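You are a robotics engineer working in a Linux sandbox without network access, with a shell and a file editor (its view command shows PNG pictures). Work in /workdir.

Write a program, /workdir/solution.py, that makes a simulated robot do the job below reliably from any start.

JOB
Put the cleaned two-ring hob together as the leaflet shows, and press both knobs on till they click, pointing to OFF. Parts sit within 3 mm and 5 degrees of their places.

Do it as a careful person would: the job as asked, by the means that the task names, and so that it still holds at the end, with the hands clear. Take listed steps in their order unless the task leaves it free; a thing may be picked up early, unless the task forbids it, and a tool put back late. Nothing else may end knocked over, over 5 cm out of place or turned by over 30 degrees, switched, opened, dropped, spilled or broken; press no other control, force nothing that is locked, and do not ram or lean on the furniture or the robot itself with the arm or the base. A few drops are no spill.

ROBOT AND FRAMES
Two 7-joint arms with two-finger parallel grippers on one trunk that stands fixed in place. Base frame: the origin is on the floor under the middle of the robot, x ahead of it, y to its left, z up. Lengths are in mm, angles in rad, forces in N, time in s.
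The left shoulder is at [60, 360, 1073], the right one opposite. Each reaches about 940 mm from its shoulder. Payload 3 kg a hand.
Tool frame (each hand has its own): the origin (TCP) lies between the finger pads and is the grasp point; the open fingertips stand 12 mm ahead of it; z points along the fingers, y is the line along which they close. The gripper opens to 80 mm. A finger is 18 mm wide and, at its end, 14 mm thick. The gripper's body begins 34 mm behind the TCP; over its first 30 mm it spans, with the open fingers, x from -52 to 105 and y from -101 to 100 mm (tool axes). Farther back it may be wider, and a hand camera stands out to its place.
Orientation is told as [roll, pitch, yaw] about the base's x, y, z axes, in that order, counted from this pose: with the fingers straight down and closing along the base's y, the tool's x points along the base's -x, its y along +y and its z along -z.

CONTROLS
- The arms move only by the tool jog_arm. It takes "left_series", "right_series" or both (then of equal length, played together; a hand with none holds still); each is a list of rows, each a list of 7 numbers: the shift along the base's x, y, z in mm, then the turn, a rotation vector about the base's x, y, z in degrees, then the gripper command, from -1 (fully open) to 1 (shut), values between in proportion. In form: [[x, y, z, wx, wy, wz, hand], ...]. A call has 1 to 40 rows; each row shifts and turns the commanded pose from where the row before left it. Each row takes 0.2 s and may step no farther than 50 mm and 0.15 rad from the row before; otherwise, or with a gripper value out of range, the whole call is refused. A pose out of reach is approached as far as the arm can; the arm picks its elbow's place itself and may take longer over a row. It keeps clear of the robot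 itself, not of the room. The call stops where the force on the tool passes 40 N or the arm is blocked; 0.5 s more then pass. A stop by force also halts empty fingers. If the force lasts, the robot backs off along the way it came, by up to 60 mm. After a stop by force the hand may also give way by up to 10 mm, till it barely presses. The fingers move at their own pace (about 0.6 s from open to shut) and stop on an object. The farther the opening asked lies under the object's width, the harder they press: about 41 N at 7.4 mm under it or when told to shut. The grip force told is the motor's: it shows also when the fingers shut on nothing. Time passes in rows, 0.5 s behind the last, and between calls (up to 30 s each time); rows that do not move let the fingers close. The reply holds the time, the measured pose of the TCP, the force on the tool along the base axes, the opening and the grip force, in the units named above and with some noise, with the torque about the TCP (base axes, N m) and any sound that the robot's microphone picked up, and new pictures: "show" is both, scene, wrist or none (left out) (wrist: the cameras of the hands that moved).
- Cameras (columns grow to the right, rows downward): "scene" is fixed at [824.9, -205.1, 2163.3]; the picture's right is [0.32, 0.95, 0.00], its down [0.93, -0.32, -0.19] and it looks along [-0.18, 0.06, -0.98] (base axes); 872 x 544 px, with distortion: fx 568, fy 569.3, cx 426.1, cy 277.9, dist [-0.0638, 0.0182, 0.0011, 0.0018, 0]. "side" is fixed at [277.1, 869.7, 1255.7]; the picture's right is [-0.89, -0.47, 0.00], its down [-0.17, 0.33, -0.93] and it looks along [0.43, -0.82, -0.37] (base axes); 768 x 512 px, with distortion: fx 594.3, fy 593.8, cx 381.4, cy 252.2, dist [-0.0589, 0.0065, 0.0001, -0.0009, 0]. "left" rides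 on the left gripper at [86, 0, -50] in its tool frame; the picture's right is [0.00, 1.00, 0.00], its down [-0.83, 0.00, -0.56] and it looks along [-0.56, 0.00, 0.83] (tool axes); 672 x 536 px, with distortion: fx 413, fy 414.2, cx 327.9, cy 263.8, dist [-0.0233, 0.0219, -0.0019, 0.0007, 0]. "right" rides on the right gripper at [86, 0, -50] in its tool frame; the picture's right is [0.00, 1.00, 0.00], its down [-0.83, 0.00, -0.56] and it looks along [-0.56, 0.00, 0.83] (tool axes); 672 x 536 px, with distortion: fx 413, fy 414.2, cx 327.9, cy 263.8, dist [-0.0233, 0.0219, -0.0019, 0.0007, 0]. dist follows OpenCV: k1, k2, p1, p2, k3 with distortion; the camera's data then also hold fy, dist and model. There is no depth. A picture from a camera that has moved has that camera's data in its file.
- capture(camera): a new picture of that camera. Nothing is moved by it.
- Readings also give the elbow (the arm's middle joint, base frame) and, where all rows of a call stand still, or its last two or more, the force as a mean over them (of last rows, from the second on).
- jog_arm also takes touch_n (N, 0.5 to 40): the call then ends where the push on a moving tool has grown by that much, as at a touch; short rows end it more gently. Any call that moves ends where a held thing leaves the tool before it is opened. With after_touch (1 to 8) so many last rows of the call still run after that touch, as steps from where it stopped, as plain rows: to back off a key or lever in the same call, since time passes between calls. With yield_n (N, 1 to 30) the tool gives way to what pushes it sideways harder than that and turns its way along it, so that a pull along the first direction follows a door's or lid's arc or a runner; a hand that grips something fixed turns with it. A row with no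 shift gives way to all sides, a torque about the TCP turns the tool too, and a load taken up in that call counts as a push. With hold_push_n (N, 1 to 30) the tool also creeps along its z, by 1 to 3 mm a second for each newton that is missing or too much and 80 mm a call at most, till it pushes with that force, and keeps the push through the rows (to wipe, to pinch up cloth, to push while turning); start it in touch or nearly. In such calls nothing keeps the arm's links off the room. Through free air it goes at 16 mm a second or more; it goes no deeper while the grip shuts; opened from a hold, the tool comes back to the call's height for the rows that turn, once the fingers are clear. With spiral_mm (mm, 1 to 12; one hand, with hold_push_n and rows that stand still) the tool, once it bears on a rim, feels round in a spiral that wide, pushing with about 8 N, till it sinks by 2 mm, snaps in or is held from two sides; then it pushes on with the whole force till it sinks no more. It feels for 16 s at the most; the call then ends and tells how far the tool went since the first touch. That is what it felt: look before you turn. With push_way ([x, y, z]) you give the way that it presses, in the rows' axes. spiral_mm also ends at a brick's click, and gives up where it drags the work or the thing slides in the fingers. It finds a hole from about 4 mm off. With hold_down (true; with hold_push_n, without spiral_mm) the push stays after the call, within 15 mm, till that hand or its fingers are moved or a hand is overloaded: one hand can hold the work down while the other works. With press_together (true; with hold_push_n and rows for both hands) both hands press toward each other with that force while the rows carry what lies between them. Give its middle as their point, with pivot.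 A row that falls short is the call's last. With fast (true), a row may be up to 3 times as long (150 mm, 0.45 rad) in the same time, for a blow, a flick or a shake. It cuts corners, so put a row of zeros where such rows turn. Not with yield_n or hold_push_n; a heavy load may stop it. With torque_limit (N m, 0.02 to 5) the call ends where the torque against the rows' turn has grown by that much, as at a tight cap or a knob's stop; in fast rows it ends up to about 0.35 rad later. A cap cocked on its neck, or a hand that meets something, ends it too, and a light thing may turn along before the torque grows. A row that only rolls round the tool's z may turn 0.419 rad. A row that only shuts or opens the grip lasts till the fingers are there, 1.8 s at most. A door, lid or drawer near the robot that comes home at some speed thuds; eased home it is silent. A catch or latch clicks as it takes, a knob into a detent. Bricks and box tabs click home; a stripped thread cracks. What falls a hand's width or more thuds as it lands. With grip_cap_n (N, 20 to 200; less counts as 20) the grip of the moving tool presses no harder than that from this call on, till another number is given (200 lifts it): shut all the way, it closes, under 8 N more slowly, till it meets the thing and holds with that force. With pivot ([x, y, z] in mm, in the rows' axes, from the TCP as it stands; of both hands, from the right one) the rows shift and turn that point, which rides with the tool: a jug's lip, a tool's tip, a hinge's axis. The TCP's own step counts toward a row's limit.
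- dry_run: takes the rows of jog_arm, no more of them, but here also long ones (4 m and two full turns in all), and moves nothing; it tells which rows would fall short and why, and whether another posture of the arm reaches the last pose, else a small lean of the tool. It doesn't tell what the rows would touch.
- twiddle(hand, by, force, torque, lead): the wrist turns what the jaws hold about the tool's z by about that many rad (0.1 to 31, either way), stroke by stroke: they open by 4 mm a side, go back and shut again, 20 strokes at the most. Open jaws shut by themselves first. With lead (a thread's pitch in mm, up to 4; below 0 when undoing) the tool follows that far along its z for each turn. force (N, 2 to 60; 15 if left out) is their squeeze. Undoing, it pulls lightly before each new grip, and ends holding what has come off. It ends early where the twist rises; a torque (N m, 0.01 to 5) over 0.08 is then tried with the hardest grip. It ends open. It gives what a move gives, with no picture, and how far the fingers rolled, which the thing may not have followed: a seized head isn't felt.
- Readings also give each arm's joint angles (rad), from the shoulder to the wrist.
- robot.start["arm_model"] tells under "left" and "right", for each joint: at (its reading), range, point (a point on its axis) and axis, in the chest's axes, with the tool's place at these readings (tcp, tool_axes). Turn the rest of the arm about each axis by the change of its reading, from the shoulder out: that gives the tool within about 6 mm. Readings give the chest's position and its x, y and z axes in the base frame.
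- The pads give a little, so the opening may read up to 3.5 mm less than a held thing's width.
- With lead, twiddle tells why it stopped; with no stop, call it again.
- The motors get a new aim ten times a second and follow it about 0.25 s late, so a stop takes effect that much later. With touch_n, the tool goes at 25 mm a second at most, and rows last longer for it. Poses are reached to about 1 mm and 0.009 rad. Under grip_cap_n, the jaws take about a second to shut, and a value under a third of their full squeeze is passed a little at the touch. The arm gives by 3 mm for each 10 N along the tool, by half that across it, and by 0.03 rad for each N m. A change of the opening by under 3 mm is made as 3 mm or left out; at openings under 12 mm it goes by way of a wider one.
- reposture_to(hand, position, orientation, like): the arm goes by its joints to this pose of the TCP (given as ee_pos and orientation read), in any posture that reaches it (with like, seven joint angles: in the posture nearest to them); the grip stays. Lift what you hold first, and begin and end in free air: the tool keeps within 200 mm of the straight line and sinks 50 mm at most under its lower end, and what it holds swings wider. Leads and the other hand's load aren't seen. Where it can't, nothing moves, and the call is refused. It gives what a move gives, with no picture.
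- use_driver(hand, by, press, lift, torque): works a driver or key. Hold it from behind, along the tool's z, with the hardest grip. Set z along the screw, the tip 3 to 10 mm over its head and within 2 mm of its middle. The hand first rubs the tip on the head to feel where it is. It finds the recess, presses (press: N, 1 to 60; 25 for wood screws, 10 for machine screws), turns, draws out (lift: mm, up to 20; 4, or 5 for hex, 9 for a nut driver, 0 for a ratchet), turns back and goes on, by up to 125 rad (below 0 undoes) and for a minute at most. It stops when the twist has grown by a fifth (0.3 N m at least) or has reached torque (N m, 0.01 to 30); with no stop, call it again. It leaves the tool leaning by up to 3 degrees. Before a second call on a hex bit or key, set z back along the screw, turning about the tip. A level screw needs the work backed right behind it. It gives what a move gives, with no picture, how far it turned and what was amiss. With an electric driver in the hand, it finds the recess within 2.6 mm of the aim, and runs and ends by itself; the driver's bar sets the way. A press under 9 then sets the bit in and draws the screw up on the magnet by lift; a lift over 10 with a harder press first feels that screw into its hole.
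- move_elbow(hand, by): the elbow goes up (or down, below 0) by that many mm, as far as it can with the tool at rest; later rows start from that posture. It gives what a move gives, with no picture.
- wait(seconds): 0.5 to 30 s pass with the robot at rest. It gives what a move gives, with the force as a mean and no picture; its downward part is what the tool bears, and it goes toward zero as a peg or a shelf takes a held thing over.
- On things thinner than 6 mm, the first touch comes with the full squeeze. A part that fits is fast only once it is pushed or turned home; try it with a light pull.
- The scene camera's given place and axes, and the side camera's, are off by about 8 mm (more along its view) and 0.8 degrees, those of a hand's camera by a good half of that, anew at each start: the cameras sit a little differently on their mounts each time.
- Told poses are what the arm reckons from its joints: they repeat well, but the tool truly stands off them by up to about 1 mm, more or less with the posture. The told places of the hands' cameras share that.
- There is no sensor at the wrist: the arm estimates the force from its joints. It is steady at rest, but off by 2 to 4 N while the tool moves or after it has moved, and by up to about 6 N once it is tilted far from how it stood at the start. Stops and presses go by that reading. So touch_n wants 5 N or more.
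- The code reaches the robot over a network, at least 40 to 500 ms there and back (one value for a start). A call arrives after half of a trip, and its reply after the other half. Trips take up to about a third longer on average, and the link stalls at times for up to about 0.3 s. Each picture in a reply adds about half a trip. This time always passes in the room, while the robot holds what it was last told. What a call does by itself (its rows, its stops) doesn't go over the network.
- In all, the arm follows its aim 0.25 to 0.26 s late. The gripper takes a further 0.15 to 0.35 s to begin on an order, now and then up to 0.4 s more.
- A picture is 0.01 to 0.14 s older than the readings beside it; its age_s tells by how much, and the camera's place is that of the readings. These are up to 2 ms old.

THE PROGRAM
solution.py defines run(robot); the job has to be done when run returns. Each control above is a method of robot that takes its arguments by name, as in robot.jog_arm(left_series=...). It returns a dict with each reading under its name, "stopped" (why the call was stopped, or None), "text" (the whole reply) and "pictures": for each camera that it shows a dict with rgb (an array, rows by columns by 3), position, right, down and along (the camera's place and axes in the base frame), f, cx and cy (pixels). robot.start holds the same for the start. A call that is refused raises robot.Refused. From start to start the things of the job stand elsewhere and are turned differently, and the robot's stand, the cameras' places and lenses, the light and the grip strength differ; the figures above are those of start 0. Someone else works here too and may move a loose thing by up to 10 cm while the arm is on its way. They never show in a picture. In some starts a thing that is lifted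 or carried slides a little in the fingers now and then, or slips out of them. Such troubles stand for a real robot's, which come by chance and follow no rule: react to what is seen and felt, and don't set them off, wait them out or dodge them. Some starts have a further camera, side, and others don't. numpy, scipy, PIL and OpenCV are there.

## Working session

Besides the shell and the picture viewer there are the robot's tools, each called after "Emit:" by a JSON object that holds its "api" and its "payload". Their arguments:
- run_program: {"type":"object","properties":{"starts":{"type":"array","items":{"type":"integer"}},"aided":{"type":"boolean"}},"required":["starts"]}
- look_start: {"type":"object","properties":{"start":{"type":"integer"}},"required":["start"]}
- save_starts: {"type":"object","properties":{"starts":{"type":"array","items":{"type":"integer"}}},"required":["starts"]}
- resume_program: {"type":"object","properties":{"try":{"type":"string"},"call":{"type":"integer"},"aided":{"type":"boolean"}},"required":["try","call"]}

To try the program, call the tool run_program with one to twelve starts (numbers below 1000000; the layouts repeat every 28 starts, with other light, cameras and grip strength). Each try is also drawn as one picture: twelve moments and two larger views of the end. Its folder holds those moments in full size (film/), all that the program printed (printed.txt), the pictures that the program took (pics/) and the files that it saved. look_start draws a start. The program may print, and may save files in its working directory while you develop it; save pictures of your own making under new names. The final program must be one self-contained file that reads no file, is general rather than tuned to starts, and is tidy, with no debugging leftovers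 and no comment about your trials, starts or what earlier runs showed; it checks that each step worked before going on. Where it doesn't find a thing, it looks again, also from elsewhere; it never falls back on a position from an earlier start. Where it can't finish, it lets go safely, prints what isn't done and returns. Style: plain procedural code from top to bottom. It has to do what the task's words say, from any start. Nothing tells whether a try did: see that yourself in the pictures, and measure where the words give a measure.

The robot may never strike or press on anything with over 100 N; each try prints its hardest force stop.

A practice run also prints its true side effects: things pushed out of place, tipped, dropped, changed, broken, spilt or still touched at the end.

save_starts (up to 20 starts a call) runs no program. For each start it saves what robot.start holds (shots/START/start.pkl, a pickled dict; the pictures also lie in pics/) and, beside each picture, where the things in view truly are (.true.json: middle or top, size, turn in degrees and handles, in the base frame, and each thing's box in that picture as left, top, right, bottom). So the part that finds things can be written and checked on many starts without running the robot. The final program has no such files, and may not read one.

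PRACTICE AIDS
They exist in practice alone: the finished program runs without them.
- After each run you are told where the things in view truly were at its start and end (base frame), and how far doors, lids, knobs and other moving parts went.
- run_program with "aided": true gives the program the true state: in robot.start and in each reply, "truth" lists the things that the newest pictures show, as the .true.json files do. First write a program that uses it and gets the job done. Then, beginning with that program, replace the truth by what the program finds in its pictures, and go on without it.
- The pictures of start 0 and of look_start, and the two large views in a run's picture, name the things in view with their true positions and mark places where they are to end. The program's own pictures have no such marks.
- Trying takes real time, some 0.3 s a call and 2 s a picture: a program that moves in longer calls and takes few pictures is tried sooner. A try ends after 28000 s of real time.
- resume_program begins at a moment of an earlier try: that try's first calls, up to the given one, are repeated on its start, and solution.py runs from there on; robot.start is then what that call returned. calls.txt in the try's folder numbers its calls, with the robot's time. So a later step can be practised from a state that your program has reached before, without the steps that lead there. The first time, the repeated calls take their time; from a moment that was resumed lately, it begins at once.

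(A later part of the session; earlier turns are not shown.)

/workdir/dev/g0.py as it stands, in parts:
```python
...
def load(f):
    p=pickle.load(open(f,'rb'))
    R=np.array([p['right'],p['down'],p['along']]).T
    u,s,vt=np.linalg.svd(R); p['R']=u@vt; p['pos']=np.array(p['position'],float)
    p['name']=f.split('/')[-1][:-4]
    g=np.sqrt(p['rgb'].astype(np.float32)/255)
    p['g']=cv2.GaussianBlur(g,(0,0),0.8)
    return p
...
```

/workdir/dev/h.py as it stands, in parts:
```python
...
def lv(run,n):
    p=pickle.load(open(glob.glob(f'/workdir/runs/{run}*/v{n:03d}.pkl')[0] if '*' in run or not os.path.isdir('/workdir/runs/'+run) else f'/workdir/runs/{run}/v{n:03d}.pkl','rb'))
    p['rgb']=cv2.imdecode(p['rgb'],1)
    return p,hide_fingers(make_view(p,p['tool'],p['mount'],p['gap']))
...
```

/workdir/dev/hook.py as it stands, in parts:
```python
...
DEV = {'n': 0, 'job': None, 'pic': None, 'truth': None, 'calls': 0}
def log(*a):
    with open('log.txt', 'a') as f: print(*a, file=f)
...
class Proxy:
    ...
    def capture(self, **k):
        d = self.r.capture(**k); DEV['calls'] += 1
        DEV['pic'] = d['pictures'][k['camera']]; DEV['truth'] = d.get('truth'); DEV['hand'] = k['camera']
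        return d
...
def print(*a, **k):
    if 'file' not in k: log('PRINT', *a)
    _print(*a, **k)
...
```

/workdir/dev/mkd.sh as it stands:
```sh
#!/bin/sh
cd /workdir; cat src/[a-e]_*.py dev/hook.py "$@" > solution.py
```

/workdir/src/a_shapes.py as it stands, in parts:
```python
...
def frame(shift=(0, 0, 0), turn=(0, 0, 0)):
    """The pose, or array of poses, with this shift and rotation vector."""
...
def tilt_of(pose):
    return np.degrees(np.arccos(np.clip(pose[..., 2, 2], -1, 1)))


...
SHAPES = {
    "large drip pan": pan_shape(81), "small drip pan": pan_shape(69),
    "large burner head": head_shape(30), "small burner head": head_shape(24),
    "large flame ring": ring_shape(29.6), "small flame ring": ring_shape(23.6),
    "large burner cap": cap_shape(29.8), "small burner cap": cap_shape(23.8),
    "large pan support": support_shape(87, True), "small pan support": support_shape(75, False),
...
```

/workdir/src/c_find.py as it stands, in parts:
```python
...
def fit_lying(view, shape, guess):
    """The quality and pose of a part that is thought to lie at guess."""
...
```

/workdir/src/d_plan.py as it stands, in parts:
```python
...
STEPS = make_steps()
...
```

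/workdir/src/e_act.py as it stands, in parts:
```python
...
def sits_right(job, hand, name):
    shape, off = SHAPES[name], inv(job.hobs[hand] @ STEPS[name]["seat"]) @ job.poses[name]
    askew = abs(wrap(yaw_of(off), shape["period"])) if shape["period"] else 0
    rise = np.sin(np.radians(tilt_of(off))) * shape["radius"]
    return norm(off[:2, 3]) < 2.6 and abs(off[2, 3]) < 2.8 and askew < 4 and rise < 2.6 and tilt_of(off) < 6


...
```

```bash
cd /workdir; python3 - <<'EOF'
import pickle,numpy as np
j=pickle.load(open('/workdir/runs/025_start1016/job0275.pkl','rb'))
L=lambda d:'{'+','.join('%r:np.array(%r)'%(k,v.tolist()) for k,v in d.items())+'}'
open('/workdir/dev/resume_gen.py','w').write(f'''
def _setup(job):
    job.hobs={L(j['hobs'])}; job.mounts={L(j['mounts'])}; job.poses={L(j['poses'])}; job.seated={j['seated']!r}
    job.gaps={{'left':0,'right':80}}
    job.parked={{'right'}}
    DEV['job']=job
    P=frame((606,10,925),111*Z); job.poses['left knob']=P
    job.held=('left','left knob',STEPS['left knob']['grips'][2],inv(P)@job.aims['left']); job.picked_at=frame((926,521,841),-33*Y)
locate_hob=_setup
calibrate_hand=lambda job,hand:None
survey=lambda job:None
_install=install
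def install(job,name):
    if name not in job.seated: _install(job,name)
''')
EOF
sh dev/mkd.sh dev/resume_gen.py
```

```text
(no output)
```

Emit:
{"api": "resume_program", "payload": {"try": "runs/024_start1016", "call": 308, "aided": true}}

```text
start 1016: the program ran to its end; ended at 742 s after 52 calls; force stops 0; side effects: none; picture: runs/031_start1016/film.png
truly, at the start (base frame, mm): large drip pan middle [852.0, 302.0, 832.0], turned -91.0 degrees; large burner head middle [574.0, -613.0, 836.0], turned 95.0 degrees; large flame ring middle [694.0, 454.0, 832.0], turned -91.0 degrees; large burner cap middle [843.0, 501.0, 830.0], turned 76.0 degrees; large pan support middle [655.0, 299.0, 861.0], turned -91.0 degrees; small drip pan middle [814.0, -446.0, 832.0], turned 90.0 degrees; small burner head middle [600.0, 447.0, 836.0], turned -51.0 degrees; small flame ring middle [894.0, -599.0, 832.0], turned 170.0 degrees; small burner cap middle [598.0, -698.0, 830.0], turned 2.0 degrees; small pan support middle [644.0, -450.0, 856.0], turned -90.0 degrees; wok ring middle [851.0, -725.0, 834.0], turned 85.0 degrees; two-ring hob knob middle [929.0, 521.0, 837.0], turned 17.0 degrees; two-ring hob knob middle [711.0, -746.0, 834.0], turned 47.0 degrees; two-ring hob middle [701.0, -90.0, 875.0], turned -90.0 degrees; leaflet middle [898.0, -80.0, 1090.0], turned -90.0 degrees; drying mat middle [752.0, 368.0, 821.0], turned -91.0 degrees
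truly, at the end (base frame, mm): large drip pan middle [731.0, 52.0, 909.0], turned -153.0 degrees; large burner cap middle [729.0, 50.0, 942.0], turned 76.0 degrees; large pan support middle [734.0, 53.0, 936.0], turned -92.0 degrees; small drip pan middle [729.0, -215.0, 907.0], turned 90.0 degrees; small burner head middle [725.0, -215.0, 917.0], turned -90.0 degrees; small flame ring middle [730.0, -216.0, 931.0], turned 170.0 degrees; small burner cap middle [730.0, -215.0, 942.0], turned 2.0 degrees; small pan support middle [730.0, -216.0, 931.0], turned -90.0 degrees; wok ring middle [694.0, 111.0, 936.0], turned 81.0 degrees; two-ring hob knob middle [601.0, -40.0, 915.0], turned -90.0 degrees; two-ring hob knob middle [601.0, -120.0, 915.0], turned -90.0 degrees; drying mat middle [752.0, 368.0, 821.0], turned -91.0 degrees; drying mat middle [750.0, -535.0, 821.0], turned -90.0 degrees
truly, parts that move: top left dish cupboard drawer slides from 0 (shut) to 308 (open) mm: 0 at the start, 0 to 0 on the way, 0 at the end; top right dish cupboard drawer slides from 0 (shut) to 308 (open) mm: 0 at the start, 0 to 0 on the way, 0 at the end; right dish cupboard door turns from 0 (shut) to 108 (open) degrees: 0 at the start, 0 to 0 on the way, 0 at the end
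The hob is put together.
```

```bash
cd /workdir; cut -c1-200 runs/031*/log.txt | head -24
```

```text
== left knob call 2 t 635.1 cpu 0
      #3 reposture_to {'hand': 'left', 'position': [700.0, 69.5, 1130.0], 'orientation': [0, -1.2, 0]} None
      #4 reposture_to {'hand': 'left', 'position': [560.0, 420, 1130], 'orientation': [0, 0, 0], 'like': [0, 0.3, 0, 2, 0, 1.2, 0]} None
   hold v1 q0.55 gap 34.4 (552.1,419.8,1112.9 y112.3 t31.7) change [-1.1 -0.1 -1. ] [-1.8  1.7 -0.5]  ERR [-0.3  0.   1.1] dyaw -7 ttilt 33
   put plan: set down (594.0,-290.2,898.0 y60.0 t0.0) hand (592.2,-287.9,916.7 y-52.5 t31.9)
   hold v2 q0.61 gap 34.4 (592.0,-285.5,910.2 y65.1 t10.9) change [ 2.8  3.8 -2.1] [ 6.3 -9.   4.8]  ERR [-2.6  1.8 -1.8] dyaw 2 ttilt 1
   put plan: set down (594.0,-290.2,900.3 y60.0 t7.5) hand (595.0,-290.6,921.1 y-55.7 t34.0)
   hold v3 q0.59 gap 34.4 (593.0,-289.2,913.7 y59.8 t8.0) change [ 0.3  1.7 -0.3] [ 0.9  1.1 -0.6]  ERR [-2.8  3.2 -2.1] dyaw 1 ttilt 5
   put plan: set down (594.0,-290.2,900.3 y60.0 t7.7) hand (596.0,-291.9,921.3 y-55.7 t34.0)
      #12 l {'touch_n': 6} [ 596.4 -291.5  918.5] F [-0.8, -1.1, 2.1] gap 34.4  []
   lowered to (596.0,-291.9,921.3 y-55.7 t34.0) miss [ 0.4  0.4 -2.8] reach 657
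   pick plan ('right', '(596.1,-292.8,923.4 y59.8 t7.6)', 12, 'seat', 'reach 467')
   look v4 q0.88 (597.7,-295.5,898.2 y59.3 t1.3) moved [ 3.2 -5.8  0.6]  ERR [-0.5 -0.8  0.5] dyaw 0 ttilt 0
   pick plan ('right', '(597.3,-296.0,924.2 y59.3 t1.3)', 12, 'seat', 'reach 454')
      #20 r {'touch_n': 8} [ 597.3 -295.8  924.2] F [-0.1, -0.3, 2.2] gap 33.6  []
   hold v5 q0.78 gap 11.3 (597.4,-295.8,923.5 y59.7 t0.7) change [-0.8 -0.   0.4] [0.2 1.9 0.4]  ERR [-0.5 -0.7  0.9] dyaw 1 ttilt 0
   hold v6 q0.78 gap 11.3 (601.0,-40.3,922.9 y-0.0 t0.4) change [ 0.2 -0.1 -0.1] [-0.1 -0.3 -0.1]  ERR [-0.1 -0.2  0.2] dyaw -0 ttilt 1
      #27 r {'touch_n': 6} [600.9 -40.4 927.7] F [0.5, -0.5, 2.0] gap 11.3 stopped in row 9 (right hand): the force on the tool changed by as much as was asked; the commanded pose now l []
   lowered to (600.8,-41.0,925.8 y-0.3 t1.6) miss [0.1 0.6 1.9] reach 538
      #28 r {'hold_push_n': 24} [600.7 -40.  926.3] F [-9.0, -4.0, 24.5] gap 11.3  ['heard: snap']
      SHORT #30 right goal (600.0,-40.0,951.3 y-0.2 t1.6) now (600.7,-40.6,939.3 y-0.2 t1.5) q [0.435, 0.379, 0.11, 1.918, -0.075, 0.826, 0.588] elbow [231.0, -270.9, 1336.0] reach 541 ["right joints 
   look v7 q0.90 (600.8,-40.1,900.0 y-0.2 t1.0) moved [-0.1 -0.  -0.4]  ERR [ 0.  -0.1 -0.6] dyaw -0 ttilt 0
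   seat True (-0.2,1.0,0.1 y-0.2 t1.0)
== right knob call 33 t 700.8 cpu 3
```

```bash
cd /workdir; ls runs/031*/film; rm -f /tmp/a.png; python3 -c "
import cv2,numpy as np,glob
fs=sorted(glob.glob('runs/031*/film/*'))[:6]
ims=[cv2.imread(f) for f in fs]; ims=[i[100:460,230:700] for i in ims]
cv2.imwrite('/tmp/a.png',np.vstack([np.hstack(ims[:3]),np.hstack(ims[3:])]))"; head -12 runs/031*/calls.txt; sed -n 305,318p runs/031*/calls.txt
```

```text
00_626s.png
01_626s.png
02_660s.png
03_660s.png
04_696s.png
05_696s.png
06_733s.png
07_733s.png
08_742s.png
09_742s.png
10_742s.png
11_742s.png
1 0.1 s capture
2 0.2 s capture
3 2.4 s jog_arm
4 4.2 s jog_arm
5 4.2 s capture
6 4.5 s capture
7 8.9 s jog_arm
8 8.9 s capture
9 13.0 s jog_arm
10 13.1 s capture
11 19.1 s jog_arm
12 19.1 s capture
305 624.1 s jog_arm
306 625.5 s jog_arm
307 625.6 s capture
308 635.1 s jog_arm
309 635.2 s capture
310 635.3 s capture
311 637.3 s reposture_to
312 642.4 s reposture_to
313 642.5 s capture
314 651.5 s jog_arm
315 654.7 s jog_arm
316 654.7 s capture
317 657.0 s jog_arm
318 657.0 s capture
```

View /tmp/a.png

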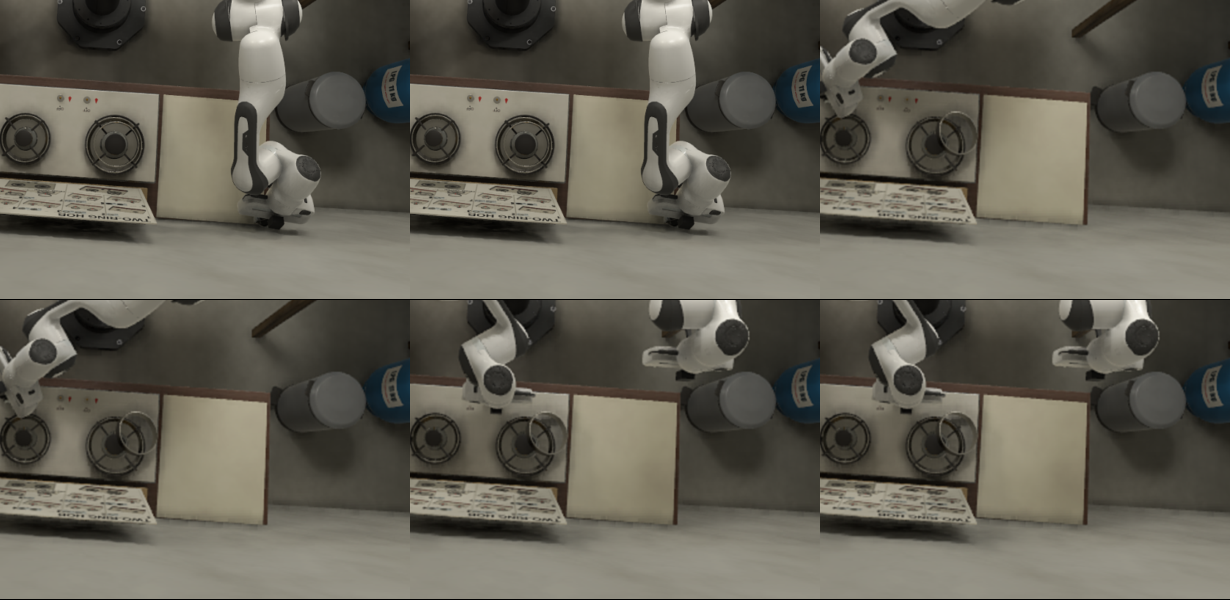

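```bash
cd /workdir; cat > solution.py <<'EOF'
def run(robot):
    print([(t['name'],t['centre']) for t in robot.capture(camera='scene')['truth'] if 'wok' in t['name']])
EOF
```

```text
(no output)
```

Emit:
{"api": "resume_program", "payload": {"try": "runs/031_start1016", "call": 311, "aided": true}}

```text
start 1016: the program ran to its end; ended at 637 s after 1 calls; force stops 0; side effects: twin wok ring on the floor; twin knob0 is still touched; picture: runs/032_start1016/film.png
truly, at the start (base frame, mm): large drip pan middle [852.0, 302.0, 832.0], turned -91.0 degrees; large burner head middle [574.0, -613.0, 836.0], turned 95.0 degrees; large flame ring middle [694.0, 454.0, 832.0], turned -91.0 degrees; large burner cap middle [843.0, 501.0, 830.0], turned 76.0 degrees; large pan support middle [655.0, 299.0, 861.0], turned -91.0 degrees; small drip pan middle [814.0, -446.0, 832.0], turned 90.0 degrees; small burner head middle [600.0, 447.0, 836.0], turned -51.0 degrees; small flame ring middle [894.0, -599.0, 832.0], turned 170.0 degrees; small burner cap middle [598.0, -698.0, 830.0], turned 2.0 degrees; small pan support middle [644.0, -450.0, 856.0], turned -90.0 degrees; wok ring middle [851.0, -725.0, 834.0], turned 85.0 degrees; two-ring hob knob middle [929.0, 521.0, 837.0], turned 17.0 degrees; two-ring hob knob middle [711.0, -746.0, 834.0], turned 47.0 degrees; two-ring hob middle [701.0, -90.0, 875.0], turned -90.0 degrees; leaflet middle [898.0, -80.0, 1090.0], turned -90.0 degrees; drying mat middle [752.0, 368.0, 821.0], turned -91.0 degrees
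truly, at the end (base frame, mm): large drip pan middle [733.0, 53.0, 911.0], turned -153.0 degrees; large burner cap middle [729.0, 50.0, 942.0], turned 76.0 degrees; large pan support middle [735.0, 54.0, 936.0], turned -93.0 degrees; small drip pan middle [729.0, -215.0, 907.0], turned 90.0 degrees; small burner head middle [725.0, -215.0, 917.0], turned -90.0 degrees; small flame ring middle [730.0, -216.0, 931.0], turned 170.0 degrees; small burner cap middle [730.0, -215.0, 942.0], turned 2.0 degrees; small pan support middle [729.0, -216.0, 931.0], turned -90.0 degrees; wok ring middle [709.0, 149.0, 981.0], turned 129.0 degrees; two-ring hob knob middle [706.0, 69.0, 1129.0], turned 31.0 degrees; two-ring hob knob middle [711.0, -746.0, 834.0], turned 47.0 degrees; leaflet middle [898.0, -80.0, 1090.0], turned -90.0 degrees; two-ring hob middle [701.0, -90.0, 875.0], turned -90.0 degrees; drying mat middle [750.0, -535.0, 821.0], turned -90.0 degrees; drying mat middle [752.0, 368.0, 821.0], turned -91.0 degrees
truly, parts that move: top left dish cupboard drawer slides from 0 (shut) to 308 (open) mm: 0 at the start, 0 to 0 on the way, 0 at the end
[('wok ring', [725.0, 133.0, 984.0])]
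```

```bash
cd /workdir; export OMP_NUM_THREADS=1; cat > dev/t_cover.py <<'EOF'
exec(open('/workdir/dev/h.py').read())
import re
for run in sys.argv[1:]:
    L=open(f'/workdir/runs/{run}/log.txt').read(); out=[]
    for top,names in (('wok ring',['large drip pan','large burner cap','large pan support']),('small pan support',['small drip pan','small burner cap'])):
        seg=L.split('== '+top)[1].split('\n== ')[0]
        n=int(re.findall(r'look v(\d+)',seg)[-1]); p,v=lv(run,n)
        job=SimpleNamespace(hobs=p['hobs'],poses=dict(p['poses']))
        for name in names:
            s,pose=fit_lying(v,SHAPES[name],job.poses[name]); job.poses[name]=pose
            off=inv(job.hobs[p['hand']]@STEPS[name]['seat'])@pose
            out.append('%s%s %.2f %s d%.1f z%.1f t%.1f'%(name[0],name.split()[-1][:3],s,'ok' if sits_right(job,p['hand'],name) else 'BAD',norm(off[:2,3]),off[2,3],tilt_of(off)))
    print(run[4:],' | '.join(out),flush=True)
EOF
(python3 dev/t_cover.py $(cd runs; ls -d 030_*) > /tmp/w1.txt & python3 dev/t_cover.py $(cd runs; ls -d 023_*) > /tmp/w2.txt; wait); cat /tmp/w1.txt /tmp/w2.txt
```

```text
start106 lpan 0.51 BAD d11.4 z34.9 t146.5 | lcap 0.71 ok d0.4 z0.2 t0.5 | lsup 0.59 ok d1.0 z-0.4 t1.4 | span 0.69 ok d0.4 z0.8 t0.3 | scap 0.83 ok d0.8 z-0.2 t0.4
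start109 lpan 0.54 ok d0.5 z0.4 t0.3 | lcap 0.77 ok d1.6 z-0.8 t0.6 | lsup 0.64 ok d0.3 z-0.2 t0.3 | span 0.72 ok d1.1 z0.5 t0.3 | scap 0.82 ok d0.6 z-0.4 t0.6
start120 lpan 0.60 ok d1.7 z0.4 t0.1 | lcap 0.87 ok d0.8 z-0.2 t0.2 | lsup 0.66 ok d0.9 z-0.3 t0.2 | span 0.71 ok d0.4 z0.5 t0.4 | scap 0.84 ok d0.6 z-0.2 t0.7
start148 lpan 0.56 ok d1.3 z0.9 t0.1 | lcap 0.88 ok d1.0 z-0.8 t0.4 | lsup 0.59 ok d0.5 z-0.1 t0.0 | span 0.69 ok d1.7 z0.5 t0.4 | scap 0.80 ok d0.6 z-0.4 t0.8
start89 lpan 0.60 ok d0.8 z0.2 t0.2 | lcap 0.90 ok d0.6 z-0.2 t0.0 | lsup 0.67 ok d0.4 z-0.2 t0.1 | span 0.73 ok d0.7 z0.1 t0.4 | scap 0.86 ok d0.8 z0.3 t0.5
start90 lpan 0.59 ok d0.8 z0.7 t0.2 | lcap 0.91 ok d1.1 z-0.2 t0.3 | lsup 0.65 ok d1.3 z-0.3 t0.2 | span 0.71 ok d0.1 z0.6 t0.4 | scap 0.88 ok d0.1 z0.1 t0.6
start92 lpan 0.56 ok d0.9 z1.0 t0.1 | lcap 0.92 ok d0.5 z-0.7 t0.4 | lsup 0.61 ok d0.7 z0.2 t0.1 | span 0.65 ok d0.9 z1.2 t0.4 | scap 0.84 ok d1.4 z-0.0 t0.5
start93 lpan 0.65 ok d0.5 z0.3 t0.2 | lcap 0.90 ok d0.3 z-0.2 t0.6 | lsup 0.62 ok d0.8 z-0.3 t0.2 | span 0.73 ok d1.3 z0.6 t0.5 | scap 0.87 ok d0.9 z0.0 t0.5
start94 lpan 0.63 ok d0.5 z0.5 t0.3 | lcap 0.81 ok d0.7 z-0.3 t0.2 | lsup 0.63 ok d0.6 z-0.3 t0.2 | span 0.73 ok d0.4 z0.6 t0.3 | scap 0.87 ok d1.2 z0.1 t0.4
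start96 lpan 0.58 ok d0.4 z0.6 t0.2 | lcap 0.90 ok d0.5 z-0.1 t0.1 | lsup 0.66 ok d0.2 z-0.1 t0.1 | span 0.71 ok d0.8 z0.6 t0.4 | scap 0.84 ok d1.8 z-0.1 t0.6
start68 lpan 0.58 ok d0.8 z0.4 t0.1 | lcap 0.85 ok d1.3 z-0.9 t0.3 | lsup 0.63 ok d0.8 z-0.6 t0.1 | span 0.72 ok d0.4 z0.6 t0.5 | scap 0.83 ok d1.4 z-0.2 t0.6
start76 lpan 0.57 ok d0.4 z0.5 t0.1 | lcap 0.86 ok d1.2 z-0.4 t0.2 | lsup 0.63 ok d0.2 z-0.3 t0.2 | span 0.72 ok d0.4 z0.3 t0.3 | scap 0.84 ok d1.0 z-0.4 t0.6
start78 lpan 0.57 ok d0.5 z0.6 t0.3 | lcap 0.80 ok d0.7 z-0.4 t0.3 | lsup 0.65 ok d0.2 z-0.0 t0.2 | span 0.73 ok d0.2 z0.1 t0.4 | scap 0.90 ok d0.8 z-0.0 t0.2
start80 lpan 0.57 ok d0.5 z0.4 t0.1 | lcap 0.79 ok d0.6 z-0.7 t0.4 | lsup 0.62 ok d0.5 z-0.0 t0.7 | span 0.69 ok d0.8 z0.1 t0.3 | scap 0.85 ok d0.9 z-0.3 t0.6
start81 lpan 0.58 ok d0.9 z0.5 t0.2 | lcap 0.79 ok d1.4 z-0.3 t4.4 | lsup 0.59 ok d1.2 z-0.3 t0.4 | span 0.72 ok d0.3 z0.2 t0.2 | scap 0.86 ok d1.0 z-0.2 t0.4
start82 lpan 0.58 ok d1.5 z0.6 t0.3 | lcap 0.84 ok d0.4 z0.1 t0.1 | lsup 0.65 ok d0.6 z0.4 t0.4 | span 0.73 ok d1.4 z0.5 t0.6 | scap 0.88 ok d2.2 z-0.1 t0.7
start83 lpan 0.61 BAD d44.5 z10.0 t161.3 | lcap 0.85 ok d1.3 z-0.0 t0.3 | lsup 0.65 ok d1.2 z0.4 t0.5 | span 0.72 ok d0.8 z0.5 t0.7 | scap 0.83 ok d0.9 z0.3 t0.7
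start84 lpan 0.64 ok d1.7 z0.7 t0.2 | lcap 0.89 ok d0.2 z-0.3 t0.6 | lsup 0.66 ok d0.6 z-0.4 t0.0 | span 0.73 ok d0.4 z0.5 t0.5 | scap 0.82 ok d0.6 z-0.0 t0.3
start85 lpan 0.60 ok d0.4 z0.5 t0.2 | lcap 0.90 ok d0.6 z0.1 t0.1 | lsup 0.68 ok d0.6 z0.2 t0.1 | span 0.73 ok d0.4 z0.2 t0.4 | scap 0.84 ok d0.8 z-0.1 t0.4
start86 lpan 0.65 ok d1.0 z1.0 t0.3 | lcap 0.86 ok d0.8 z-0.3 t0.5 | lsup 0.65 ok d0.3 z-0.2 t0.2 | span 0.71 ok d0.2 z0.8 t0.2 | scap 0.82 ok d1.1 z-0.1 t0.3
start87 lpan 0.66 ok d1.4 z0.4 t0.1 | lcap 0.88 ok d0.9 z-0.1 t0.6 | lsup 0.66 ok d0.6 z-0.6 t0.4 | span 0.73 ok d0.3 z0.4 t0.3 | scap 0.85 ok d1.2 z0.1 t0.5
start88 lpan 0.60 ok d0.8 z0.7 t0.1 | lcap 0.86 ok d0.6 z-0.0 t0.2 | lsup 0.64 ok d0.2 z-0.2 t0.0 | span 0.71 ok d0.6 z0.6 t0.5 | scap 0.84 ok d0.9 z0.1 t0.9
```

```bash
cd /workdir && cat src/a_shapes.py src/b_vision.py
```

```text
"""Put the two-ring hob together as its leaflet shows.

Each hand finds the hob and calibrates its camera on it and on its own fingers.
The parts are found by matching their edges. Each is looked at before it is
gripped, measured in the hand, lowered until it bears, and checked in its place.
Lengths are in mm and angles in degrees; poses are 4 x 4 matrices. A hand's frame
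lies at its TCP, with the fingers along -z, closing along y, and the camera toward -x.
"""
from contextlib import suppress
from itertools import product
from types import SimpleNamespace

import cv2
import numpy as np
from numpy.linalg import inv, norm
from scipy.ndimage import maximum_filter1d
from scipy.optimize import linear_sum_assignment
from scipy.spatial.transform import Rotation

X, Y, Z = np.eye(3)
RANDOM = np.random.default_rng(0)


# ---------------------------------------------------------------- poses

def frame(shift=(0, 0, 0), turn=(0, 0, 0)):
    """The pose, or array of poses, with this shift and rotation vector."""
    shift, turn = np.broadcast_arrays(np.asarray(shift, float), np.asarray(turn, float))
    pose = np.zeros(shift.shape[:-1] + (4, 4))
    rotation = Rotation.from_rotvec(np.radians(turn).reshape(-1, 3))
    pose[..., :3, :3] = rotation.as_matrix().reshape(shift.shape + (3,))
    pose[..., :3, 3] = shift
    pose[..., 3, 3] = 1
    return pose


def turned(axis, angles):
    return frame(turn=np.multiply.outer(angles, axis))


def raised(pose, by):
    return frame(by * Z) @ pose


def place_points(pose, points):
    return points @ np.swapaxes(pose[..., :3, :3], -1, -2) + pose[..., None, :3, 3]


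def turn_of(pose):
    return np.degrees(Rotation.from_matrix(pose[:3, :3]).as_rotvec())


def tilt_of(pose):
    return np.degrees(np.arccos(np.clip(pose[..., 2, 2], -1, 1)))


def yaw_of(pose):
    return np.degrees(np.arctan2(pose[..., 1, 0] - pose[..., 0, 1], pose[..., 0, 0] + pose[..., 1, 1]))


def wrap(angle, period=360):
    return (angle + period / 2) % period - period / 2


def grid(*axes):
    return np.stack(np.meshgrid(*axes, indexing="ij"), -1).reshape(-1, len(axes))


# ---------------------------------------------------------------- shapes
# A shape stands on z = 0 and is drawn as it is to sit on the hob, x pointing to the back.

def circle(radius, height, count):
    angle = (np.arange(count) + 0.5) * 2 * np.pi / count
    cos, sin = np.cos(angle), np.sin(angle)
    return np.c_[radius * cos, radius * sin, np.full(count, height), -sin, cos, 0 * angle]


def line(start, end, count):
    start, way = np.array(start, float), np.subtract(end, start)
    along = (np.arange(count)[:, None] + 0.5) / count
    return np.c_[start + along * way, np.tile(way / norm(way), (count, 1))]


def loop(corners, spacing):
    sides = zip(corners, list(corners[1:]) + [corners[0]])
    return np.vstack([line(a, b, int(np.ceil(norm(np.subtract(b, a)) / spacing))) for a, b in sides])


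def move_edges(pose, edges):
    return np.c_[place_points(pose, edges[:, :3]), edges[:, 3:] @ pose[:3, :3].T]


def make_shape(profile, rims, blocks=(), lines=(), paint=(), marks=(), period=0):
    """A turned body (profile: r, z) with blocks (low corner, high corner, angle about z).

    Rims and lines are the edges that a camera sees. Paint lists spots of a known colour all
    round it, marks those that turn with it; a spot just under the surface does not count at a
    glancing angle. The shape looks the same after a turn by period (0: any).
    """
    section = np.zeros((400, 400), np.uint8)
    cv2.fillPoly(section, [np.round(np.array(profile) * 4).astype(np.int32)], 1)
    section = cv2.erode(section, np.ones((3, 3), np.uint8)) > 0
    section[-1] = section[:, -1] = section[0] = False
    outline = loop([(r, 0, z) for r, z in profile], 1.5)
    cloud = [circle(r, z, int(4 * r) + 4)[:, :3] for r, z in outline[:, [0, 2]]]
    for low, high, angle in blocks:
        axes = [np.linspace(a, b, int((b - a) / 2) + 2) for a, b in zip(low, high)]
        cloud.append(place_points(turned(Z, angle), grid(*axes)))
    cloud = np.vstack(cloud)
    rims = np.vstack([circle(r, z, int(np.clip(1.6 * r, 20, 90))) for r, z in rims])
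    lines = np.vstack([np.zeros((0, 6)), *lines])
    return {"section": section, "blocks": blocks, "cloud": cloud, "period": period,
            "round": (rims, dict(paint)), "turning": (lines, dict(marks)),
            "all": (np.vstack([rims, lines]), {**dict(paint), **dict(marks)}),
            "radius": max(r for r, _ in profile), "middle": frame(cloud[:, 2].max() / 2 * Z)}


def spots(radius, height, count=12):
    return circle(radius, height, count)[:, :3]


def pan_shape(r):
    hole = 0.49 * r + 0.6
    rims = [(r - 6.9, 0), (r + 0.8, 17.2), (r - 2.1, 17.4), (r - 10.2, 2.4), (hole, 1)]
    return make_shape([(hole, 0)] + rims, rims, paint={"metal": spots(r - 20, 2.4)})


def head_shape(r):
    stem, dot = r / 3 - 0.6, r / 3 - 1.9
    profile = [(0, 0), (stem, 0), (stem, 12), (r - 4, 12), (r, 17.5), (r, 26), (r - 4.2, 26),
               (r - 4.9, 18.2), (0, 18.2)]
    blocks, lines = [], []
    for a, b in ((3.55, 6.45), (-6.45, -3.55)):
        blocks.append(((-r - 10, a, 13), (-r + 2, b, 21), 0))
        for y in (a, b):
            lines += [line((-r - 10, y, 21), (-r - 1, y, 21), 6), line((-r - 10, y, 13), (-r - 10, y, 21), 4),
                      line((-r - 10, y, 13), (-r - 1, y, 13), 3)]
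        lines.append(line((-r - 10, a, 13), (-r - 10, b, 13), 2))
    rims = [(r - 0.1, 25.9), (r - 4.2, 25.9), (r - 4.9, 18.2), (dot, 18.3), (r - 0.3, 17.5), (r - 4, 12), (stem, 0)]
    paint = {"black": spots(dot / 2, 18.2, 4), "metal": spots(r - 2.4, 26)}
    return make_shape(profile, rims, blocks, lines, paint, period=360)


def ring_shape(r):
    rims = [(r + 0.2, 8.3), (r + 0.3, 18.4), (r - 9.65, 18.4), (r - 10.5, 0), (r - 5.4, 1)]
    brass = np.vstack([spots(r - 5, 17.7, 17), spots(r - 0.5, 10.5, 23), spots(r - 8, 1.1, 17)])
    return make_shape([(r - 5.4, 8.3)] + rims, rims, paint={"brass": brass})


def cap_shape(r):
    profile = [(0, 0), (r - 12, 0), (r - 12, 6), (r, 6), (r, 11.8), (0, 14)]
    faces = np.vstack([spots(0.25 * r, 12.9, 6), spots(0.7 * r, 11.9), spots(0.25 * r, 0.3, 6), spots(r - 4, 6.3)])
    shape = make_shape(profile, [(r + 0.1, 11.8), (r, 5.8), (r - 12.5, 0)], paint={"black": faces})
    return dict(shape, spigot=r - 12)


def support_shape(r, lugs):
    tip = 0.66 * r - 19.5
    blocks, lines = [], []
    for angle in (45, 135, 225, 315):
        turn = turned(Z, angle)
        blocks += [((r - 5, -2.5, 18), (r + 1, 2.5, 54), angle), ((tip, -2.5, 54), (r + 1, 2.5, 66), angle)]
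        if lugs:
            blocks.append(((65.5, -2.5, 66), (r + 1, 2.5, 76), angle))
        for y in (-2.5, 2.5):
            lines += [move_edges(turn, edge) for edge in (
                line((tip, y, 66), (64 if lugs else r, y, 66), 6), line((tip, y, 54), (r - 6, y, 54), 6),
                line((r + 1, y, 22), (r + 1, y, 64), 4), line((r - 5, y, 22), (r - 5, y, 52), 3))]
    profile = [(r - 2.9, 0.4), (r, 0.4), (r + 0.1, 19.7), (r - 2.9, 19.9)]
    return make_shape(profile, profile, blocks, lines, {"black": spots(r - 1.5, 20, 14)}, period=90)


def wok_shape():
    profile = [(60.3, 0), (63.4, 1.2), (63.5, 22.3), (60.2, 23.3)]
    return dict(make_shape(profile, profile), same_both_ways_up=True)


def knob_shape():
    lines = [loop([(1.7, -1.65, 28.7), (14.4, -1.65, 28.7), (14.4, 1.65, 28.7), (1.7, 1.65, 28.7)], 1.3),
             loop([(-15.3, -5.5, 27.5), (15.3, -5.5, 27.5), (15.3, 5.5, 27.5), (-15.3, 5.5, 27.5)], 4)]
    marks = {"grey": line((4, 0, 28.7), (12, 0, 28.7), 4)[:, :3]}
    rims = [(18.8, 0), (16.7, 12.4)]
    blocks = [((-15.6, -5.8, 12), (15.6, 5.8, 27.7), 0), ((1.7, -1.65, 27), (14.4, 1.65, 28.7), 0)]
    return make_shape([(0, 0)] + rims + [(0, 12.4)], rims, blocks, lines, {"black": spots(17.2, 6, 16)}, marks, 360)


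def base_shape(r):
    bore = r / 3 - 1
    rims = [(r, 2.7), (r - 2.25, 6), (bore + 3.1, 17.4), (bore, 17.4)]
    profile = [(0, 0), (r, 0)] + rims[:2] + [(bore + 3.1, 6)] + rims[2:] + [(bore, 6), (0, 6)]
    igniter = ((2.7 - r, -2.3, 5), (7.3 - r, 2.3, 32), 0)
    return make_shape(profile, rims, [igniter])


def spindle_shape():
    return make_shape([(0, 0), (10.8, 0), (10.8, 2), (3.3, 2), (3.3, 14), (0, 14)], [(10.8, 2)])


def finger_shape(gap):
    """The edges and colours of both fingers, in the hand's frame."""
    edges, black, grey = [], [], []
    for side in (1, -1):
        def at(x, out, z):
            return x, side * (gap / 2 + out), z
        edges += [line(at(-6.7, 1.5, -11.4), at(-6.7, 8, -11.4), 6), line(at(-8.9, 9.35, -9), at(-8.9, 9.35, 5), 8),
                  line(at(9, 1, 5.2), at(9, 7, 5.2), 6), line(at(-8.5, 7.95, 5.8), at(8.5, 7.95, 5.8), 8)]
        black += [at(-8.9, 7, z) for z in (-6, -2, 2)]
        grey += [at(-8.9, 11, z) for z in (-6, -2, 2)]
    return {"all": (np.vstack(edges), {"black": np.array(black), "grey": np.array(grey)})}


SHAPES = {
    "large drip pan": pan_shape(81), "small drip pan": pan_shape(69),
    "large burner head": head_shape(30), "small burner head": head_shape(24),
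    "large flame ring": ring_shape(29.6), "small flame ring": ring_shape(23.6),
    "large burner cap": cap_shape(29.8), "small burner cap": cap_shape(23.8),
    "large pan support": support_shape(87, True), "small pan support": support_shape(75, False),
    "wok ring": wok_shape(), "left knob": knob_shape(), "right knob": knob_shape(),
}

# The hob's frame lies on its top, in line with the burners and midway between its sides.
LARGE, SMALL = np.array([0, 130, 0]), np.array([0, -135, 0])
SPINDLES = {"left": np.array([-127.9, 39.1, 0]), "right": np.array([-127.9, -39.1, 0])}
FIXTURES = [(base_shape(40), frame(LARGE)), (base_shape(34), frame(SMALL))] + [
    (spindle_shape(), frame(spot)) for spot in SPINDLES.values()]
COUNTER, WALL, SIDE_WALL, WALL_TOP = -78, 221, -915, 2000  # z, x, y, z
SHELF = (-535, 518)  # y and z of the wall shelf's lower edge


# ---------------------------------------------------------------- seeing

DIRECTIONS = 12
RAY_STEPS = np.r_[np.arange(1, 10, 0.8), np.arange(10, 110, 2)][:, None]


def make_view(picture, tool, mount, gap):
    """A picture without distortion, with its edges and colours worked out."""
    lens = np.array([[picture["f"], 0, picture["cx"]], [0, picture["fy"], picture["cy"]], [0, 0, 1]])
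    height, width = picture["rgb"].shape[:2]
    maps = cv2.initUndistortRectifyMap(lens, np.array(picture["dist"], float), None, lens,
                                       (width, height), cv2.CV_32FC1)
    rgb = cv2.remap(picture["rgb"].astype(np.float32), *maps, cv2.INTER_CUBIC, borderMode=cv2.BORDER_REPLICATE)
    rgb = np.sqrt(np.maximum(cv2.GaussianBlur(rgb, (0, 0), 0.8), 0) / 255 + 0.004)
    light = rgb.mean(2)
    rgb *= 0.75 / rgb[light >= np.percentile(light, 90)].mean(0)
    red, green, blue = cv2.split(cv2.GaussianBlur(rgb, (0, 0), 1.1))
    light, redness, yellowness = rgb.mean(2), red - green, green - blue
    layers = np.dstack([light, 2 * redness, yellowness])

    dx, dy = cv2.Sobel(layers, -1, 1, 0) / 8, cv2.Sobel(layers, -1, 0, 1) / 8
    even, odd = (dx * dx - dy * dy).sum(2), 2 * (dx * dy).sum(2)
    strength, angle = np.sqrt(np.hypot(even, odd)), np.arctan2(odd, even) / 2
    grain = max(np.median(strength), 0.0012)
    slopes = [(np.minimum(strength / grain, 300) * 100 * f(angle)).astype(np.int16) for f in (np.cos, np.sin)]
    edges = cv2.Canny(*slopes, 220, 400, L2gradient=True) > 0
    distance = np.stack([
        cv2.distanceTransform((~edges | (abs(wrap(np.degrees(angle) - 90 - way, 180)) > 19)).astype(np.uint8),
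                              cv2.DIST_L2, 3) for way in np.arange(DIRECTIONS) * 180 / DIRECTIONS])

    def above(value, level, softness):
        return np.clip(0.5 + (value - level) / softness, 0, 1)
    brass = above(yellowness / light, 0.2, 0.15)
    neutral = (1 - brass) * (1 - above(redness / light, 0.09, 0.08))
    paint = {"brass": brass, "black": np.maximum(neutral * (1 - above(light, 0.5, 0.2)), 1 - above(light, 0.24, 0.08)),
             "grey": neutral * above(light, 0.42, 0.15), "metal": neutral * above(light, 0.34, 0.15)}
    view = {"focal": np.diag(lens)[:2], "centre": lens[:2, 2], "layers": layers, "grain": grain,
            "distance": distance, "paint": paint, "tool": tool, "gap": gap, "eye": inv(tool @ mount)}
    view["clear"] = np.pad(np.ones((height - 8, width - 8), np.uint8), 4)
    return view


def hide_fingers(view):
    """Leave out the parts of a view that the fingers cover."""
    for side in (1, -1):
        for section in ([(0, -12.3), (12, -12.3), (0, 6), (16, 6)], [(7, 5), (16, 5), (16, 30), (28, 30)]):
            corners = [(x, side * (view["gap"] / 2 + out), z) for x in (-9.5, 9.5) for out, z in section]
            pixels = project(view, place_points(view["eye"] @ view["tool"], np.array(corners)))
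            cv2.fillConvexPoly(view["clear"], cv2.convexHull(np.round(pixels).astype(np.int32)), 0)
    return view


def hide_edges(view, shape, pose):
    """Leave out the edges of a known thing, so that they are not taken for those of another."""
    edges = move_edges(view["eye"] @ pose, in_sight(shape, view["eye"] @ pose)[0])
    edges = edges[edges[:, 2] > 30]
    ends = np.stack([project(view, edges[:, :3] + way * edges[:, 3:]) for way in (-3, 3)], 1)
    cv2.polylines(view["clear"], list(np.round(ends).astype(np.int32)), False, 0, 4)


def project(view, points):
    return points[..., :2] / np.maximum(points[..., 2:], 1) * view["focal"] + view["centre"]


def pixel_index(view, points):
    height, width = view["clear"].shape
    pixels = np.rint(project(view, points))
    return pixels[..., 1].clip(0, height - 1).astype(int), pixels[..., 0].clip(0, width - 1).astype(int)


def unhidden(shape, seen_as, points):
    """Which of a shape's points its own body leaves in sight; seen_as is its pose in the camera."""
    if "section" not in shape:
        return np.ones(len(points), bool)
    rays = inv(seen_as)[:3, 3] - points
    trail = points[:, None] + RAY_STEPS * (rays / norm(rays, axis=1, keepdims=True))[:, None]
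    cell = np.rint(4 * np.stack([trail[..., 2], np.hypot(trail[..., 0], trail[..., 1])])).clip(0, 399)
    inside = shape["section"][tuple(cell.astype(int))]
    for low, high, angle in shape["blocks"]:
        local = trail @ turned(Z, angle)[:3, :3]
        inside |= ((local > np.add(low, 0.3)) & (local < np.subtract(high, 0.3))).all(-1)
    return ~inside.any(1)


def in_sight(shape, seen_as, features="all"):
    """The edges and the coloured spots of a shape that show at this pose in the camera."""
    edges, paint = shape[features]
    return (edges[unhidden(shape, seen_as, edges[:, :3])],
            {colour: points[unhidden(shape, seen_as, points)] for colour, points in paint.items()})


def likeness(view, edges, paint, seen_as, slack):
    """How well edges and coloured spots agree with the picture at each of these poses in the camera (0 to 1)."""
    points = place_points(seen_as, edges[:, :3])
    ways = edges[:, 3:] @ np.swapaxes(seen_as[..., :3, :3], -1, -2)
    flat = ways[..., :2] * points[..., 2:] - points[..., :2] * ways[..., 2:]
    direction = np.rint(np.arctan2(flat[..., 1], flat[..., 0]) * DIRECTIONS / np.pi).astype(int) % DIRECTIONS
    row, column = pixel_index(view, points)
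    slack = np.maximum(slack, 0.4 * view["focal"][0] / np.maximum(points[..., 2], 40))
    match = 1 / (1 + (view["distance"][direction, row, column] / slack) ** 2)
    clear = view["clear"][row, column]
    count = clear.sum(-1)
    score = (match * clear).sum(-1) / (count + 0.25 * (len(edges) - count) + 1e-9)
    for colour, points in paint.items():
        index = pixel_index(view, place_points(seen_as, points))
        clear = view["clear"][index]
        score *= 0.4 + 0.6 * ((view["paint"][colour][index] * clear).sum(-1) + 0.5) / (clear.sum(-1) + 0.5)
    return score


def quality(view, shape, pose):
    seen_as = view["eye"] @ pose
    return float(likeness(view, *in_sight(shape, seen_as), seen_as, 1.8))


def nearest_edges(view, pixels, normals, reach):
    """The distance along each normal to the most likely edge, and that edge's weight."""
    offsets = np.arange(-reach - 1, reach + 1.1, 0.5)
    strip = 0
    for aside in (-1.5, 0, 1.5):
        where = (pixels + aside * normals[:, ::-1] * (1, -1))[:, None] + normals[:, None] * offsets[:, None]
        strip = strip + cv2.remap(view["layers"], where.astype(np.float32), None, cv2.INTER_CUBIC,
                                  borderMode=cv2.BORDER_REPLICATE) / 3
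    slope = norm(strip[:, 2:] - strip[:, :-2], axis=2)
    before, here, after, offsets = slope[:, :-2], slope[:, 1:-1], slope[:, 2:], offsets[2:-2]
    merit = np.sqrt(here) * np.exp(-1.4 * (offsets / reach) ** 2) * (here >= np.maximum(before, after))
    best = np.arange(len(pixels)), merit.argmax(1)
    fine = 0.25 * (before - after)[best] / ((before - 2 * here + after)[best] - 1e-9)
    weight = np.clip((here[best] - 1.5 * view["grain"]) / 0.02, 0, 1) * (merit[best] > 0)
    return offsets[best[1]] + fine.clip(-0.25, 0.25), weight


def refine(sightings, poses_for, unknowns, reaches):
    """Fit unknowns, each expected within -1 to 1, so that the shapes' edges fall on those seen.

    sightings lists (view, shape); poses_for(unknowns) gives each one's pose in its camera.
    """
    for reach in reaches:
        found = []
        for (view, shape), seen_as in zip(sightings, poses_for(unknowns)):
            edges, _ = in_sight(shape, seen_as)
            edges = edges[view["clear"][pixel_index(view, place_points(seen_as, edges[:, :3]))] > 0]
            pixels = project(view, place_points(seen_as, edges[:, :3]))
            ways = project(view, place_points(seen_as, edges[:, :3] + 0.1 * edges[:, 3:])) - pixels
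            normals = ways[:, ::-1] * (1, -1) / (norm(ways, axis=1, keepdims=True) + 1e-9)
            offset, weight = nearest_edges(view, pixels, normals, reach) if len(edges) else np.zeros((2, 0))
            found.append((view, edges[:, :3], pixels + normals * offset[:, None], normals, weight))

        def misses(values):
            return np.concatenate([((project(view, place_points(seen_as, points)) - target) * normals).sum(1)
                                   for (view, points, target, normals, _), seen_as in zip(found, poses_for(values))])
        weight = np.concatenate([item[4] for item in found])
        miss = misses(unknowns)
        slopes = np.stack([(misses(unknowns + step) - miss) / 0.01 for step in 0.01 * np.eye(len(unknowns))], 1)
        change = np.zeros(len(unknowns))
        for _ in range(4):
            trust = slopes.T * weight / (1 + ((miss + slopes @ change) / max(0.6, reach / 4)) ** 2)
            change = -np.linalg.solve(trust @ slopes + np.eye(len(unknowns)), trust @ miss + unknowns)
        unknowns = unknowns + change
    return unknowns


def fit(view, shape, guess, spread, pivot=None, tries=500):
    """The quality and pose of the best match near a guess.

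    spread tells how far the guess may be off: shifts and turns in the frame pivot.
    """
    pivot = frame((guess @ shape["middle"])[:3, 3]) if pivot is None else pivot
    spread, rest = np.array(spread, float), inv(pivot) @ guess

    def pose_for(values):
        return pivot @ frame(values[..., :3] * spread[:3], values[..., 3:] * spread[3:]) @ rest
    blur = spread[:3].max() * view["focal"][0] / norm((view["eye"] @ guess)[:3, 3])
    best = np.zeros((1, 6))
    for scale in (1, 0.55, 0.3, 0.16, 0.08):
        edges, paint = in_sight(shape, view["eye"] @ pose_for(best[0]))
        values = np.vstack([best, best[RANDOM.integers(len(best), size=tries)]
                            + scale * RANDOM.normal(size=(tries, 6))])
        score = likeness(view, edges, paint, view["eye"] @ pose_for(values), max(1.5, 0.3 * scale * blur))
        best = values[np.argsort(0.004 * (values ** 2).sum(1) - score)[:int(4 + 24 * scale)]]
    values = refine([(view, shape)], lambda v: [view["eye"] @ pose_for(v)], best[0], (3.5, 2.5, 2))
    return quality(view, shape, pose_for(values)), pose_for(values)


def credit(view, pose):
    """How far a match can be trusted: seen edge-on, circles are mere lines, which fit anywhere."""
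    seen_as = view["eye"] @ pose
    return min(1, 0.55 + 1.6 * abs(seen_as[:3, 2] @ seen_as[:3, 3]) / norm(seen_as[:3, 3]))


def scan(view, shape, guesses, count):
    """The best few matches of a shape's round edges; each guess stands for a square of 48 mm."""
    steps = np.arange(-22.5, 24, 3)
    shifts = frame(grid(steps, steps, [0]))
    middles = (view["eye"] @ guesses @ shape["middle"])[:, :3, 3]
    in_picture = (abs(project(view, middles) - view["centre"]) < view["centre"] + 30).all(1)
    matches, best = [], []
    for guess, depth in zip(guesses[in_picture], middles[in_picture, 2]):
        rims, paint = in_sight(shape, view["eye"] @ guess, "round")
        score = likeness(view, rims[::1 + len(rims) // 70], paint, view["eye"] @ shifts @ guess,
                         max(3, 1.6 * view["focal"][0] / depth))
        matches.append((score.max() * credit(view, guess), shifts[score.argmax()] @ guess))
    for score, pose in sorted(matches, key=lambda match: -match[0]):
        if len(best) < count and all(norm((pose - other)[:3, 2:] * (25, 1)) > 12 for _, other in best):
            best.append((score, pose))
    return best
```

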